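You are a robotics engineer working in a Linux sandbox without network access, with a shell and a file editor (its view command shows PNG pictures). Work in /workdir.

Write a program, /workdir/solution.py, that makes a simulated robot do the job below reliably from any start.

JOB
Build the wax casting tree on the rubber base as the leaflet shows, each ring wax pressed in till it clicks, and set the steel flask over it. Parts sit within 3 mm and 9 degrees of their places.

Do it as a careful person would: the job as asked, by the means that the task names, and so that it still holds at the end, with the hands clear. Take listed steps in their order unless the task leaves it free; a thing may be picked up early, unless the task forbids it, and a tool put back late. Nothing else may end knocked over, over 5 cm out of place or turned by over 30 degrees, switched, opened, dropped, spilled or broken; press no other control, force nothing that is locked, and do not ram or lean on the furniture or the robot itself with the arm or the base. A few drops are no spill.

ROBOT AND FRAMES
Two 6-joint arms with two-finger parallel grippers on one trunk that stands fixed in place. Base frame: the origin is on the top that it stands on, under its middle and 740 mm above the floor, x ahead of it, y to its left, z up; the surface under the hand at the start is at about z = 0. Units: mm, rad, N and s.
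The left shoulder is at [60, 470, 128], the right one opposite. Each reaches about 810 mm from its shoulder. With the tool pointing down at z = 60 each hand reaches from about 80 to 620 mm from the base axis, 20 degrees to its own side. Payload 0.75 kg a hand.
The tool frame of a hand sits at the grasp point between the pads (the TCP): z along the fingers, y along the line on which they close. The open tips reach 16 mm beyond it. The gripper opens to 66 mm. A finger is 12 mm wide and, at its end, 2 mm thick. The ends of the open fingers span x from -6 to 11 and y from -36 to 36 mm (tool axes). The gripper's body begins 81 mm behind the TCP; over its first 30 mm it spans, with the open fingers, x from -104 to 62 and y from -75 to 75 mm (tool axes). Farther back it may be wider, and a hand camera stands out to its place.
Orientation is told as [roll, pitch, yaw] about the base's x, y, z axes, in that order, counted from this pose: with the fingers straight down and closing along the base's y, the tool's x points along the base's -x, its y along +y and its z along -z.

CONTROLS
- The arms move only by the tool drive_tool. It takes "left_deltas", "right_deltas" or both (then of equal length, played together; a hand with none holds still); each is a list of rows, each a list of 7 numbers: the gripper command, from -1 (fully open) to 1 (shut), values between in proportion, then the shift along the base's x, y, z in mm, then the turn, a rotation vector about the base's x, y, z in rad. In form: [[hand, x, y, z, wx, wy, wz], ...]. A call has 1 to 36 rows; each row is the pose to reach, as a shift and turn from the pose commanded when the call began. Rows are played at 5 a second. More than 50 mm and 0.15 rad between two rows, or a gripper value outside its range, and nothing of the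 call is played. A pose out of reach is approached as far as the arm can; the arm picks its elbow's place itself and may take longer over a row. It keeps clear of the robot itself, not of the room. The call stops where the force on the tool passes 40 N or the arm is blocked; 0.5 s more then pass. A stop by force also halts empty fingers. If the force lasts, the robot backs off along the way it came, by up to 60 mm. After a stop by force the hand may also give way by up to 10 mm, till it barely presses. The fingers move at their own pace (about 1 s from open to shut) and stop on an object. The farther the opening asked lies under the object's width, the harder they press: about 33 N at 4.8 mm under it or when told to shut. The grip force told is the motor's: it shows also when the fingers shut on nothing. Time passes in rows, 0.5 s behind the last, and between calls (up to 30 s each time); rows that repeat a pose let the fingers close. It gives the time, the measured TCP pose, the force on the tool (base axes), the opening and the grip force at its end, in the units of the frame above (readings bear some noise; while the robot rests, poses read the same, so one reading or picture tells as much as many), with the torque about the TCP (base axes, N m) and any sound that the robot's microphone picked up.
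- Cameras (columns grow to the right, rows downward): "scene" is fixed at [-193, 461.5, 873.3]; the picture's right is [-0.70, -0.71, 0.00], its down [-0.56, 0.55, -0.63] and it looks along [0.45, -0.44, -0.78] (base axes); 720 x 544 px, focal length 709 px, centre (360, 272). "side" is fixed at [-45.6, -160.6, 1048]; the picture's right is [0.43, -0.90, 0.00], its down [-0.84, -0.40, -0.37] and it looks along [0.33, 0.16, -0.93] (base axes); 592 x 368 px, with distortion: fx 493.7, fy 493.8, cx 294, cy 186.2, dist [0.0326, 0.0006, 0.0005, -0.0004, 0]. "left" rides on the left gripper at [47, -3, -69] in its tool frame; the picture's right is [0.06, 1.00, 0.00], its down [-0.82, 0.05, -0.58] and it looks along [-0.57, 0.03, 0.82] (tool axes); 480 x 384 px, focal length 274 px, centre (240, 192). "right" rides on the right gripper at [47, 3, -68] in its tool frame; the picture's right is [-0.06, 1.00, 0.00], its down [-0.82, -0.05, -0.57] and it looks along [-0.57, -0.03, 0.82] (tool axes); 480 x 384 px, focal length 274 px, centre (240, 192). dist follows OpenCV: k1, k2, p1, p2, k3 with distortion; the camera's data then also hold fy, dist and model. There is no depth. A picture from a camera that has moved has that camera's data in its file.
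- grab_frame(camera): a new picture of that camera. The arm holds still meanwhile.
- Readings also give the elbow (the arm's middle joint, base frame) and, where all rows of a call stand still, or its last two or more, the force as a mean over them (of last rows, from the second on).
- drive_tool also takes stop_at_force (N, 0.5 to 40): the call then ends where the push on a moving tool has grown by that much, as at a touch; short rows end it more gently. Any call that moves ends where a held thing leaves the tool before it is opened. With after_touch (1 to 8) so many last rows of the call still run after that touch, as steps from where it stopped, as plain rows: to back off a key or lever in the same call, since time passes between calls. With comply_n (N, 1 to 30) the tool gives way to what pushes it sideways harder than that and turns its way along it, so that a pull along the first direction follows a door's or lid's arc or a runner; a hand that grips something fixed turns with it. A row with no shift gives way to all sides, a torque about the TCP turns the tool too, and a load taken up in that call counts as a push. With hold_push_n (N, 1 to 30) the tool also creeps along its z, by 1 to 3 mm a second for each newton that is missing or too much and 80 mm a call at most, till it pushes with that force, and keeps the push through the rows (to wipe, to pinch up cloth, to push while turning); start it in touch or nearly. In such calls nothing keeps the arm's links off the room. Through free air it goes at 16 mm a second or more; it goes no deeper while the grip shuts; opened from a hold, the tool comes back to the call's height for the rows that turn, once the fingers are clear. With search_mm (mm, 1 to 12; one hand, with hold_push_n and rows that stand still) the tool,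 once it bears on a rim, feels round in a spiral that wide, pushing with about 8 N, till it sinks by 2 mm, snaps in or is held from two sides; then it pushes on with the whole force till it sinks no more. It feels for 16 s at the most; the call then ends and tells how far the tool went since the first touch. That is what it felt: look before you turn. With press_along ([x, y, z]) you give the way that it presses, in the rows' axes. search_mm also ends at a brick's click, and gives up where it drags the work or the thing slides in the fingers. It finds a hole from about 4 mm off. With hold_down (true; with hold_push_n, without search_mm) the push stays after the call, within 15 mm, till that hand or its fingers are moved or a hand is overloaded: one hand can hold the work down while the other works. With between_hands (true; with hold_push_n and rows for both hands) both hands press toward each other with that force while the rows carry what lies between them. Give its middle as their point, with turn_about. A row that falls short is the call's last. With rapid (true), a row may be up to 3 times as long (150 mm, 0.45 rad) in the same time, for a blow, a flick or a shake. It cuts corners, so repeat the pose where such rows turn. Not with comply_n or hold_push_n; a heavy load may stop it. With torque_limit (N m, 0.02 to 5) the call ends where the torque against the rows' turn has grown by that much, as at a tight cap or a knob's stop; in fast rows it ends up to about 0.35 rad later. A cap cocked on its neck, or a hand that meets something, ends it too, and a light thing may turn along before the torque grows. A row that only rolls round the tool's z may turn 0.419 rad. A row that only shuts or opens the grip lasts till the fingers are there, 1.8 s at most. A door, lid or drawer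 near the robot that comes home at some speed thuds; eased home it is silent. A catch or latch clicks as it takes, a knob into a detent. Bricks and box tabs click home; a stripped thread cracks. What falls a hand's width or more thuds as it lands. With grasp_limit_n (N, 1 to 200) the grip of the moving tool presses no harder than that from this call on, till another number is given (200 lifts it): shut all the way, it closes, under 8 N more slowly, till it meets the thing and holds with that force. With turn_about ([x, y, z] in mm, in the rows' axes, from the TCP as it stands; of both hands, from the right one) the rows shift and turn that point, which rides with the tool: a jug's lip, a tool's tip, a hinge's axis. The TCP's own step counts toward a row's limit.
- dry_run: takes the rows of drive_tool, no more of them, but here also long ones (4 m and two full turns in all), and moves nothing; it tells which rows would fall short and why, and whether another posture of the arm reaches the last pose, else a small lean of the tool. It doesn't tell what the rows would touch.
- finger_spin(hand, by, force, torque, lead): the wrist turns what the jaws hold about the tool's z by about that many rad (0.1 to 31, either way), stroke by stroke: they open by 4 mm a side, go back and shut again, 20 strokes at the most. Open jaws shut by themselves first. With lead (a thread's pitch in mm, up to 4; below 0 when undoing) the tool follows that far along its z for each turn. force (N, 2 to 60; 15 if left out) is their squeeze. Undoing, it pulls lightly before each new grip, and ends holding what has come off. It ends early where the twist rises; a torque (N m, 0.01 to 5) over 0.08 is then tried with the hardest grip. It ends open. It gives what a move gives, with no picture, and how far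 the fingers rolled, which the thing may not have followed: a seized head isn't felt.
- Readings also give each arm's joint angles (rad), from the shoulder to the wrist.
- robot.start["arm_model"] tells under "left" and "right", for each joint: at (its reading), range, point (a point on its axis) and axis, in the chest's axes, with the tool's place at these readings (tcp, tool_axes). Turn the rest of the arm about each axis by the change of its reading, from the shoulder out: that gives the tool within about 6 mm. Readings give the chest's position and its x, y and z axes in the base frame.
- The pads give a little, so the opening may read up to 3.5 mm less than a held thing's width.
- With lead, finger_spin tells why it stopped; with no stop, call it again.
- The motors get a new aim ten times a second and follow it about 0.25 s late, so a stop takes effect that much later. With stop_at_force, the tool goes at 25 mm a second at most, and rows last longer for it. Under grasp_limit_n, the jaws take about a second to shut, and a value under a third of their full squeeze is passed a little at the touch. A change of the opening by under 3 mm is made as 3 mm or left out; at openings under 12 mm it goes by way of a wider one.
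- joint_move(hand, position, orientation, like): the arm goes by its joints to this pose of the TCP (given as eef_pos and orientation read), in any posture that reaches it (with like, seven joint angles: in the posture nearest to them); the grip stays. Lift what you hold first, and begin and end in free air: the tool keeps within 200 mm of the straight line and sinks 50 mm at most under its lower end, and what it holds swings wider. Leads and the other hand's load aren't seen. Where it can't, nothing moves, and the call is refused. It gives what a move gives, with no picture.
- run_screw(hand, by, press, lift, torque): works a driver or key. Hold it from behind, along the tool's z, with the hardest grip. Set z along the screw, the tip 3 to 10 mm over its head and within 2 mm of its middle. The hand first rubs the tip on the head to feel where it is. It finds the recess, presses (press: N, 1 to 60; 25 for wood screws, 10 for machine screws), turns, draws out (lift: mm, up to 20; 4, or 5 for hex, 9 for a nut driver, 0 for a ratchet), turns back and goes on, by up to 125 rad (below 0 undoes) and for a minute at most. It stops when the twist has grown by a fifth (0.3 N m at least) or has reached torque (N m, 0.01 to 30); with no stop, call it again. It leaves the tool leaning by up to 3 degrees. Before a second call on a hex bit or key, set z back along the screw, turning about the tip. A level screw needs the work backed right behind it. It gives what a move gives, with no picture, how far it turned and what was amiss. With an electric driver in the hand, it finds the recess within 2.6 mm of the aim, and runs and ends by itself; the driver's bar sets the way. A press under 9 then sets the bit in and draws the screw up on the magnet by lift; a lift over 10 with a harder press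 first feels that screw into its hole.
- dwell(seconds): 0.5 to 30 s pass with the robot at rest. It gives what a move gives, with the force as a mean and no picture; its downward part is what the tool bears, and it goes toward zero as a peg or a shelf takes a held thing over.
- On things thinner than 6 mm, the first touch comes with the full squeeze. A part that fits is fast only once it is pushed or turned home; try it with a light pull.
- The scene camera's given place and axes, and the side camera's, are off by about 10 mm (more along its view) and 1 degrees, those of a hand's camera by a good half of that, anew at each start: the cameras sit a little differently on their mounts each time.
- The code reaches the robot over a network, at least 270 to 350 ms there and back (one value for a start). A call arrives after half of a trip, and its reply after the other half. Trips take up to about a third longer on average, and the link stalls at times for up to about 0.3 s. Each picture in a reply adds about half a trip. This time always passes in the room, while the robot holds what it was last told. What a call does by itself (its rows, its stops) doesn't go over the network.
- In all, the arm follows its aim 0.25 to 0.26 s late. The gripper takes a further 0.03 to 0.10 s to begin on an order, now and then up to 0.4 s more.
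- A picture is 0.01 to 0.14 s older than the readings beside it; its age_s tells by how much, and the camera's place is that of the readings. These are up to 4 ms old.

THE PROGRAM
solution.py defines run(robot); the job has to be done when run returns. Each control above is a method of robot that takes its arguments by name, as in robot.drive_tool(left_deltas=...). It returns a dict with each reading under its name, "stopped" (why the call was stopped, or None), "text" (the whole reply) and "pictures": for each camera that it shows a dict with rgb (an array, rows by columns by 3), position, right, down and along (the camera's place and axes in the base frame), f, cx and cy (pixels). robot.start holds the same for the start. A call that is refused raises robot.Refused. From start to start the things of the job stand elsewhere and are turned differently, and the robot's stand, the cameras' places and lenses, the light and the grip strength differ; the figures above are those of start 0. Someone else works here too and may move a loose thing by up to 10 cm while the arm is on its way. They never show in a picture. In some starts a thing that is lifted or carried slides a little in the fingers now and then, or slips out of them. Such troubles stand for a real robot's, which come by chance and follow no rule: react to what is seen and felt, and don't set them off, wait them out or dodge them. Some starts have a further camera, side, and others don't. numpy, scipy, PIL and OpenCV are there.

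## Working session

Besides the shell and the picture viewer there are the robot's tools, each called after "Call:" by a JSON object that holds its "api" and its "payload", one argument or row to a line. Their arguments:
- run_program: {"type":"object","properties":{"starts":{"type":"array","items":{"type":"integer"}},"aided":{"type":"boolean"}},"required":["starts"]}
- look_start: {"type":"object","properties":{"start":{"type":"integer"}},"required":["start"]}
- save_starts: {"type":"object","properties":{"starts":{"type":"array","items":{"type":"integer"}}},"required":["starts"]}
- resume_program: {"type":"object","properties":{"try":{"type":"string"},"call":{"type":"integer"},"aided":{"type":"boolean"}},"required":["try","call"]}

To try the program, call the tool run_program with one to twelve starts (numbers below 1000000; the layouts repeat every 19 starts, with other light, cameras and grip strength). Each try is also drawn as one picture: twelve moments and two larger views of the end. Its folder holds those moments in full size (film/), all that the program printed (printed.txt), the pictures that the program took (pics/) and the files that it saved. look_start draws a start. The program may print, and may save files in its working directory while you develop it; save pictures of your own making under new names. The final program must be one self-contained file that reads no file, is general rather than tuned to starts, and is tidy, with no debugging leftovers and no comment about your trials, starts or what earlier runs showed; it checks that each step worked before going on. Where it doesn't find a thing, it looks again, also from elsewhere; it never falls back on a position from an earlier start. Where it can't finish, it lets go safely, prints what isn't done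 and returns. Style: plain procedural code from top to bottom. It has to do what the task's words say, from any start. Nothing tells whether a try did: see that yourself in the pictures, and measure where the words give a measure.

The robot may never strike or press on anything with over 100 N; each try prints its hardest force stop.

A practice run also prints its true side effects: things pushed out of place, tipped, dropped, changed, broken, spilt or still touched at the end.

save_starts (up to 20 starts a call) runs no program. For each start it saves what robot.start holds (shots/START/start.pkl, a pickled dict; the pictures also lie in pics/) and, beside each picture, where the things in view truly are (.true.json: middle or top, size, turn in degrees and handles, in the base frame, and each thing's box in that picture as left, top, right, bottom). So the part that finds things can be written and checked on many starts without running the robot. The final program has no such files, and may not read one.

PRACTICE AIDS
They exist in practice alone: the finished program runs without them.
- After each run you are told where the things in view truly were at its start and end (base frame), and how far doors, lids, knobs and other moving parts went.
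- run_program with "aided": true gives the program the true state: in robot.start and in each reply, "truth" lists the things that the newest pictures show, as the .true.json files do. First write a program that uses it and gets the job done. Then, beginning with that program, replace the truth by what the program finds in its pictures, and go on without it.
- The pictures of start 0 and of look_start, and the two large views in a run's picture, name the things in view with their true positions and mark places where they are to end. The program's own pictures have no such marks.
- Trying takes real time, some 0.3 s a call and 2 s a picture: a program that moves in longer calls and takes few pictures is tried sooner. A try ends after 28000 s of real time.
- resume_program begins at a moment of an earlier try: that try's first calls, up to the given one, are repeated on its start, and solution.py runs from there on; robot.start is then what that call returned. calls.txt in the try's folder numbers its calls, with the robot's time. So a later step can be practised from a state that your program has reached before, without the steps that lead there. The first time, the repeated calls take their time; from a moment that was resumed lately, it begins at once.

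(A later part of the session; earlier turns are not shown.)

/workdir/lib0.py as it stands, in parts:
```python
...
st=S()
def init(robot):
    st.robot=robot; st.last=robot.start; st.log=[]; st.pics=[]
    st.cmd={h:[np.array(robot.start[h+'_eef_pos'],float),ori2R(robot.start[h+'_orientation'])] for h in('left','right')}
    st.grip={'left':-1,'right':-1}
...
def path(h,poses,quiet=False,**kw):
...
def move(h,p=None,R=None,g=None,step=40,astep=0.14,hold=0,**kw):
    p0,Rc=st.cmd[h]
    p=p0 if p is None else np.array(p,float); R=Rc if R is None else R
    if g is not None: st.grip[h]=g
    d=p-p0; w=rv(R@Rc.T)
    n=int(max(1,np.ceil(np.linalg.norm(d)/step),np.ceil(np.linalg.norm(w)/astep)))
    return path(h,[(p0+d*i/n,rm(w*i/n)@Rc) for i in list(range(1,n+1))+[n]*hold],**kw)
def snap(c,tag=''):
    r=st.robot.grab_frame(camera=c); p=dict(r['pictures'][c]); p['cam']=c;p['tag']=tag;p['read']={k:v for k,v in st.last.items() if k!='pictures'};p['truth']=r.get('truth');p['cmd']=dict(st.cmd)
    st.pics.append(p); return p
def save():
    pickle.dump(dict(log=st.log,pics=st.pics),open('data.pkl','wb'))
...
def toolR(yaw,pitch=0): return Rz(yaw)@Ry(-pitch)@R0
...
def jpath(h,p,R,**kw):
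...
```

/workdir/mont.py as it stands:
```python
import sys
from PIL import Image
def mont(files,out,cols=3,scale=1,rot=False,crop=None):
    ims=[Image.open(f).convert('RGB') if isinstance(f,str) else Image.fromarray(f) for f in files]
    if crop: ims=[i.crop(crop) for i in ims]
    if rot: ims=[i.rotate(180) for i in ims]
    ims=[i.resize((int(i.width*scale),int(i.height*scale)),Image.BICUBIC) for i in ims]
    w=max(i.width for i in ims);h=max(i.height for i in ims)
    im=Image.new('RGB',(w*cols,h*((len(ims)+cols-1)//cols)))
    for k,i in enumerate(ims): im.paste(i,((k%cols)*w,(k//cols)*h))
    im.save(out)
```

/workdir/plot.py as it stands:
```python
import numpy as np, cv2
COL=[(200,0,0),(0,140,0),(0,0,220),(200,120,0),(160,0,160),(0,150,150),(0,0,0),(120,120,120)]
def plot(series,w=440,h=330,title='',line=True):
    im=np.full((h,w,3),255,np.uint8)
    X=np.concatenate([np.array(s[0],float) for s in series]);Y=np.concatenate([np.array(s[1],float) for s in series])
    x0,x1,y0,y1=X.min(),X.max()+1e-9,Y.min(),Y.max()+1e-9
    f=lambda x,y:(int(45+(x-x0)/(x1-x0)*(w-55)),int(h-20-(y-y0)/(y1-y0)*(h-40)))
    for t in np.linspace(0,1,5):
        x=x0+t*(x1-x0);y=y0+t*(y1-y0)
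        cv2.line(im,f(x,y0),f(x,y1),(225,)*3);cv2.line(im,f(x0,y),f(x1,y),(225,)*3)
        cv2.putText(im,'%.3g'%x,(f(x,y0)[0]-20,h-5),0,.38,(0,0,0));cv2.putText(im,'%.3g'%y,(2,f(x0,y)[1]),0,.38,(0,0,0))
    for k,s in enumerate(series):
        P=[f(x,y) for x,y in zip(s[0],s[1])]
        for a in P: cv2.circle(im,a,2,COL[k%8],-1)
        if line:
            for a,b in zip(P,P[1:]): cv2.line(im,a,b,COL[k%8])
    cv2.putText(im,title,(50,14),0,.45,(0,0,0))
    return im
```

View /tmp/a.png

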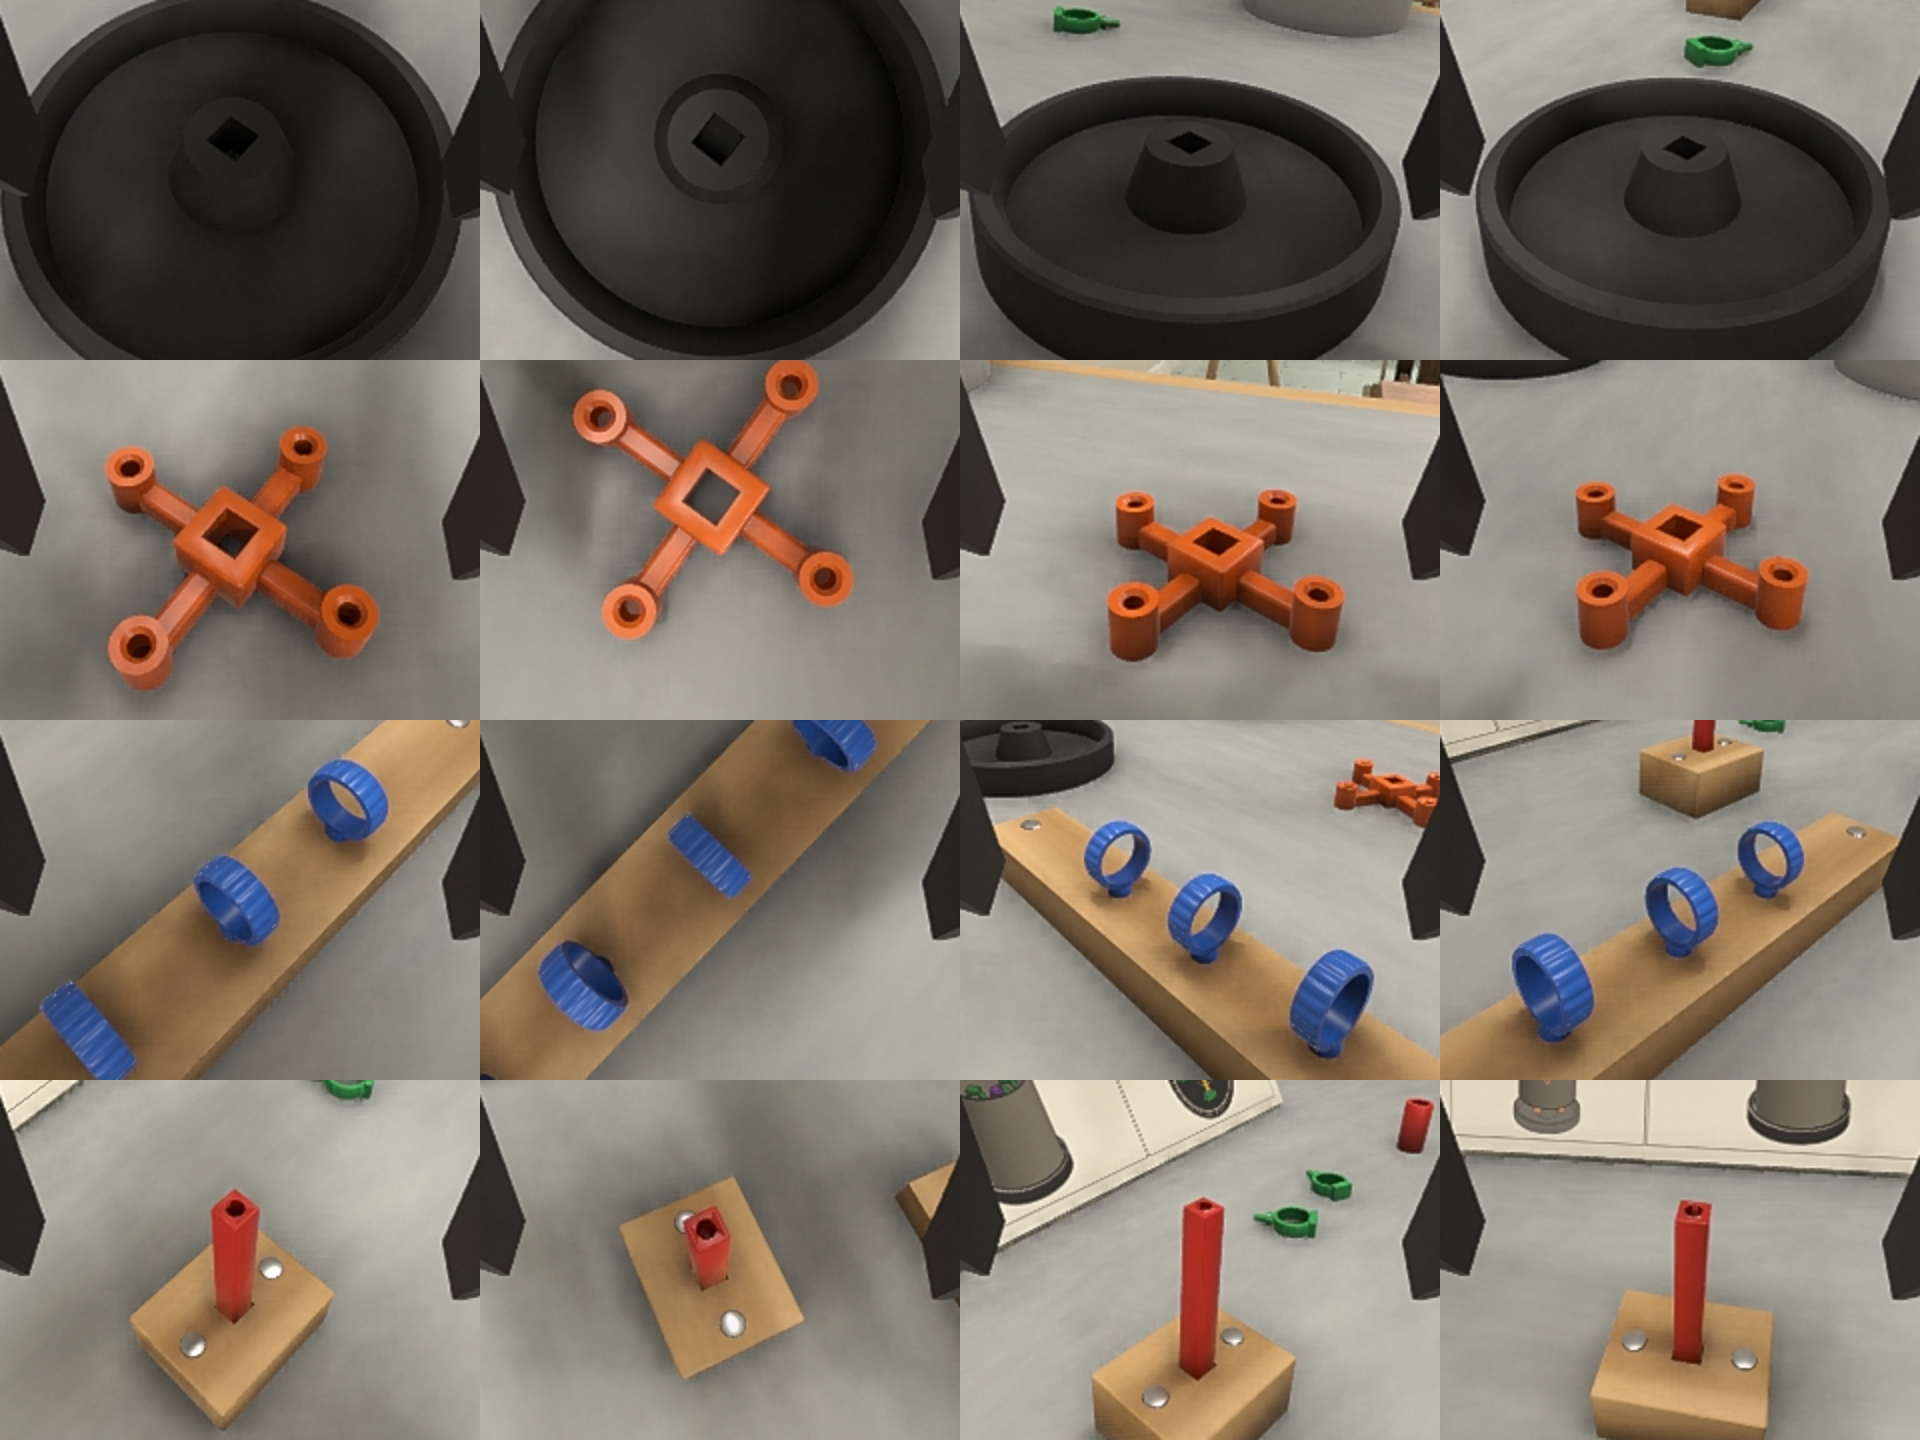

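View /tmp/b.png

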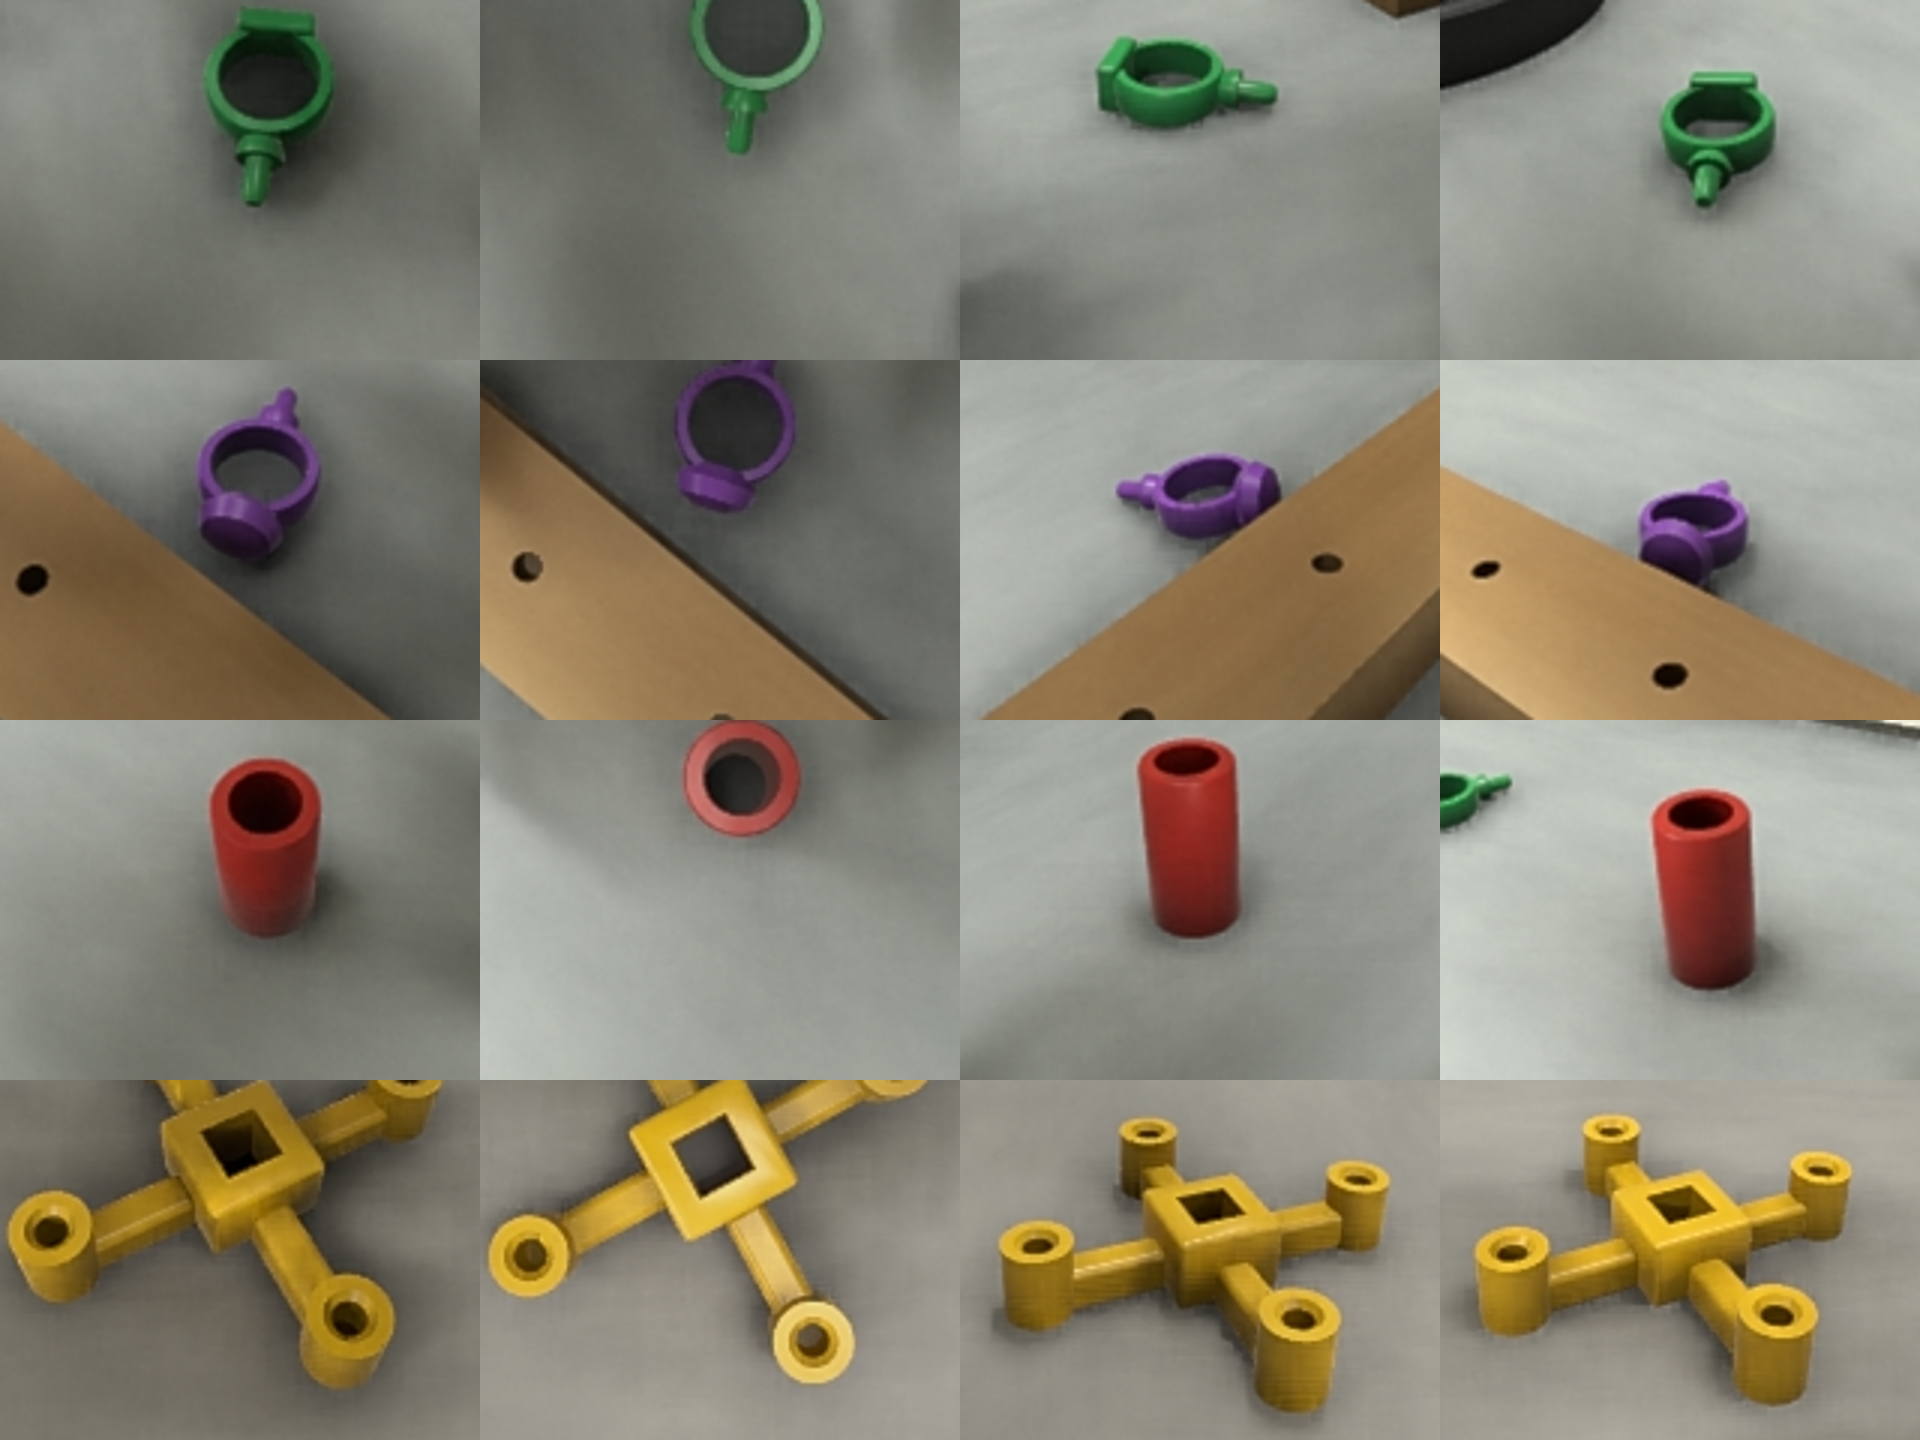

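```bash
cd /workdir && python3 -c "
from mont import *;from plot import *;from lib0 import *
d=pickle.load(open('runs/005_start0/data.pkl','rb'))
P=d['pics']
out=[]
for i,c in ((9,(220,60,300,120)),(48,(200,130,280,190)),(3,(330,100,410,160))):
    a=P[i]['rgb'][c[1]:c[3],c[0]:c[2]]; y=cv2.cvtColor(a,cv2.COLOR_RGB2YCrCb)
    for b in (a,y[...,[0,0,0]],np.clip((y[...,[1,1,1]].astype(int)-128)*2+128,0,255).astype(np.uint8)):
        out.append(cv2.resize(b,None,fx=5,fy=5,interpolation=cv2.INTER_NEAREST))
mont(out[:6],'/tmp/a.png',3)
mont([f'shots/{s}/pics/000_{h}.png' for s in range(1,11) for h in ('left','right')],'/tmp/b.png',5,0.7)
"
```

```text
(no output)
```

View /tmp/a.png

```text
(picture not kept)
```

View /tmp/b.png

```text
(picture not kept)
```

```bash
cd /workdir && ls
python3 -c "
from mont import *;from plot import *;from lib0 import *
import json
# colour statistics of the parts over all starts
S={}
for s in range(20):
  for c in ('left','right','scene'):
    im=np.array(Image.open(f'shots/{s}/pics/000_{c}.png').convert('RGB')).astype(float)
    g=im.reshape(-1,3); m=(g.min(1)>70)&((g.max(1)-g.min(1))<0.3*g.max(1)); w=np.median(g[m]/g[m].mean(1,keepdims=True),0)
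    b=np.clip(im/w,0,255).astype(np.uint8); hsv=cv2.cvtColor(b,cv2.COLOR_RGB2HSV_FULL).astype(float)
    for o in json.load(open(f'shots/{s}/pics/000_{c}.true.json'))['things']:
      if 'box' in o and o['name'].split()[0] in('red','orange','yellow','blue','green','purple'):
        l,t,r,bb=o['box']; p=hsv[t:bb,l:r].reshape(-1,3); H=(p[:,0]*360/256+30)%360-30
        n=o['name'].split()[0]; h0=dict(red=0,orange=17,yellow=45,green=135,blue=220,purple=280)[n]
        k=(p[:,1]>110)&(abs(H-h0)<(14 if h0<100 else 30))
        if k.sum()>15: S.setdefault((n,c=='scene'),[]).append([np.median(H[k]),np.percentile(p[k,1],70),np.median(p[k,2])])
for k,v in sorted(S.items()): print(k,len(v),np.min(v,0).round(),np.median(v,0).round(),np.max(v,0).round())
d=pickle.load(open('runs/005_start0/data.pkl','rb'))
im=d['pics'][17]['rgb']; print(cv2.cvtColor(im,cv2.COLOR_RGB2HSV_FULL)[100:200:12,230])
"
```

```text
__pycache__
lib0.py
ls_truth.py
mont.py
pics
plot.py
runs
shots
solution.py
start0
('blue', False) 25 [222. 169. 104.] [224. 174. 134.] [225. 187. 165.]
('blue', True) 77 [222. 132.  85.] [226. 166. 124.] [235. 191. 178.]
('green', False) 44 [131. 123.  59.] [135. 147.  94.] [139. 182. 151.]
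('green', True) 62 [120. 132.  33.] [136. 167.  62.] [142. 255. 107.]
('orange', False) 15 [ 14. 166. 125.] [ 17. 192. 170.] [ 18. 220. 196.]
('orange', True) 19 [ 14. 166. 112.] [ 15. 191. 134.] [ 18. 214. 190.]
('purple', False) 14 [274. 132.  83.] [276. 144. 118.] [278. 154. 156.]
('purple', True) 18 [269. 134.  49.] [274. 147.  88.] [280. 196. 126.]
('red', False) 38 [  0. 148.  78.] [  4. 192. 111.] [ 11. 212. 160.]
('red', True) 37 [  1. 181.  67.] [  3. 199.  99.] [  8. 221. 153.]
('yellow', False) 11 [ 42. 185. 110.] [ 44. 203. 155.] [ 45. 220. 189.]
('yellow', True) 19 [ 41. 160. 104.] [ 44. 194. 120.] [ 46. 221. 159.]
[[ 22 125 129]
 [ 22 119 148]
 [ 22 128 106]
 [156 173 156]
 [156 166 181]
 [198  31 140]
 [ 24 118 171]
 [ 23 108 167]
 [ 34  22 115]]
```

```bash
cd /workdir && cat > solution.py <<'E'
import os,sys,time
sys.path.insert(0,'/workdir')
from lib0 import *
def run(robot):
  try:
    init(robot)
    jpath('left',[380,330,150],toolR(0,-0.4),quiet=True)
    jpath('right',[130,-200,150],toolR(1.3,-0.3),quiet=True)
    for h in ('left','right'):
        for g in (-1,-0.4,0.2,0.7,1,-1):
            r=move(h,g=g,hold=3,quiet=True); print(g,r[h+'_opening'],r[h+'_finger_force']); snap(h,'fing')
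    jpath('left',[300,200,200],toolR(-1.57,1.1),quiet=True)
    for yaw in (0,1.57,3.14):
        jpath('right',[300,0,170],toolR(yaw),quiet=True); snap('left','side')
        r=move('right',g=0.3,hold=3,quiet=True); snap('left','side');st.grip['right']=-1
  finally:
    save()
E
```

```text
(no output)
```

Call:
{"api": "run_program", "payload": {
  "starts": [0],
  "aided": true
}}

```text
start 0: the program ran to its end; ended at 59 s after 39 calls; force stops 0; side effects: none; picture: runs/006_start0/film.png
truly, at the start (base frame, mm): rubber sprue base middle [222.0, 23.0, 11.0], turned -16.0 degrees; red sprue rod middle [360.0, 120.0, 42.0], turned -90.0 degrees; orange wax runner middle [100.0, 189.0, 6.0], turned 65.0 degrees; red wax spacer middle [405.0, -145.0, 17.0], turned 177.0 degrees; yellow wax runner middle [442.0, 409.0, 6.0], turned -158.0 degrees; steel casting flask middle [372.0, -364.0, 60.0], turned -162.0 degrees; blue ring wax middle [270.0, 310.0, 25.0], turned 0.0 degrees; blue ring wax middle [270.0, 270.0, 25.0], turned 0.0 degrees; blue ring wax middle [270.0, 230.0, 25.0], turned 0.0 degrees; blue ring wax middle [270.0, 190.0, 25.0], turned 0.0 degrees; green ring wax middle [247.0, -87.0, 4.0], turned 140.0 degrees; green ring wax middle [416.0, -50.0, 4.0], turned -109.0 degrees; green ring wax middle [116.0, -90.0, 4.0], turned 36.0 degrees; green ring wax middle [407.0, 3.0, 4.0], turned -64.0 degrees; purple ring wax middle [311.0, -221.0, 5.0], turned -68.0 degrees; casting leaflet middle [586.0, 73.0, 133.0], turned -84.0 degrees
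truly, at the end (base frame, mm): rubber sprue base middle [222.0, 23.0, 11.0], turned -16.0 degrees; red sprue rod middle [360.0, 120.0, 42.0], turned -90.0 degrees; orange wax runner middle [100.0, 189.0, 6.0], turned 65.0 degrees; red wax spacer middle [405.0, -145.0, 17.0], turned 177.0 degrees; yellow wax runner middle [442.0, 409.0, 6.0], turned -158.0 degrees; steel casting flask middle [372.0, -364.0, 60.0], turned -162.0 degrees; blue ring wax middle [270.0, 310.0, 25.0], turned 0.0 degrees; blue ring wax middle [270.0, 270.0, 25.0], turned 0.0 degrees; blue ring wax middle [270.0, 230.0, 25.0], turned 0.0 degrees; blue ring wax middle [270.0, 190.0, 25.0], turned 0.0 degrees; green ring wax middle [247.0, -87.0, 4.0], turned 140.0 degrees; green ring wax middle [416.0, -50.0, 4.0], turned -109.0 degrees; green ring wax middle [116.0, -90.0, 4.0], turned 36.0 degrees; green ring wax middle [407.0, 3.0, 4.0], turned -64.0 degrees; purple ring wax middle [311.0, -221.0, 5.0], turned -68.0 degrees; casting leaflet middle [586.0, 73.0, 133.0], turned -84.0 degrees
-1 65.9 0.0
-0.4 46.1 0.0
0.2 26.0 0.0
0.7 9.9 0.1
1 0.0 25.8
-1 65.9 0.0
-1 65.9 0.1
-0.4 46.1 0.1
0.2 26.0 0.1
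0.7 9.9 0.1
1 0.0 25.9
-1 65.7 0.1
```

```bash
cd /workdir && python3 -c "
from mont import *;from plot import *;from lib0 import *
import glob
d=pickle.load(open(sorted(glob.glob('runs/*/data.pkl'))[-1],'rb'))
P=d['pics']
g=lambda a:(255*(a/255.)**0.6).astype(np.uint8)
mont([g(P[i]['rgb']) for i in (0,2,4)]+[g(P[i]['rgb'])[::-1,::-1] for i in (12,14,15)],'/tmp/a.png',3,1.2)
"
```

```text
(no output)
```

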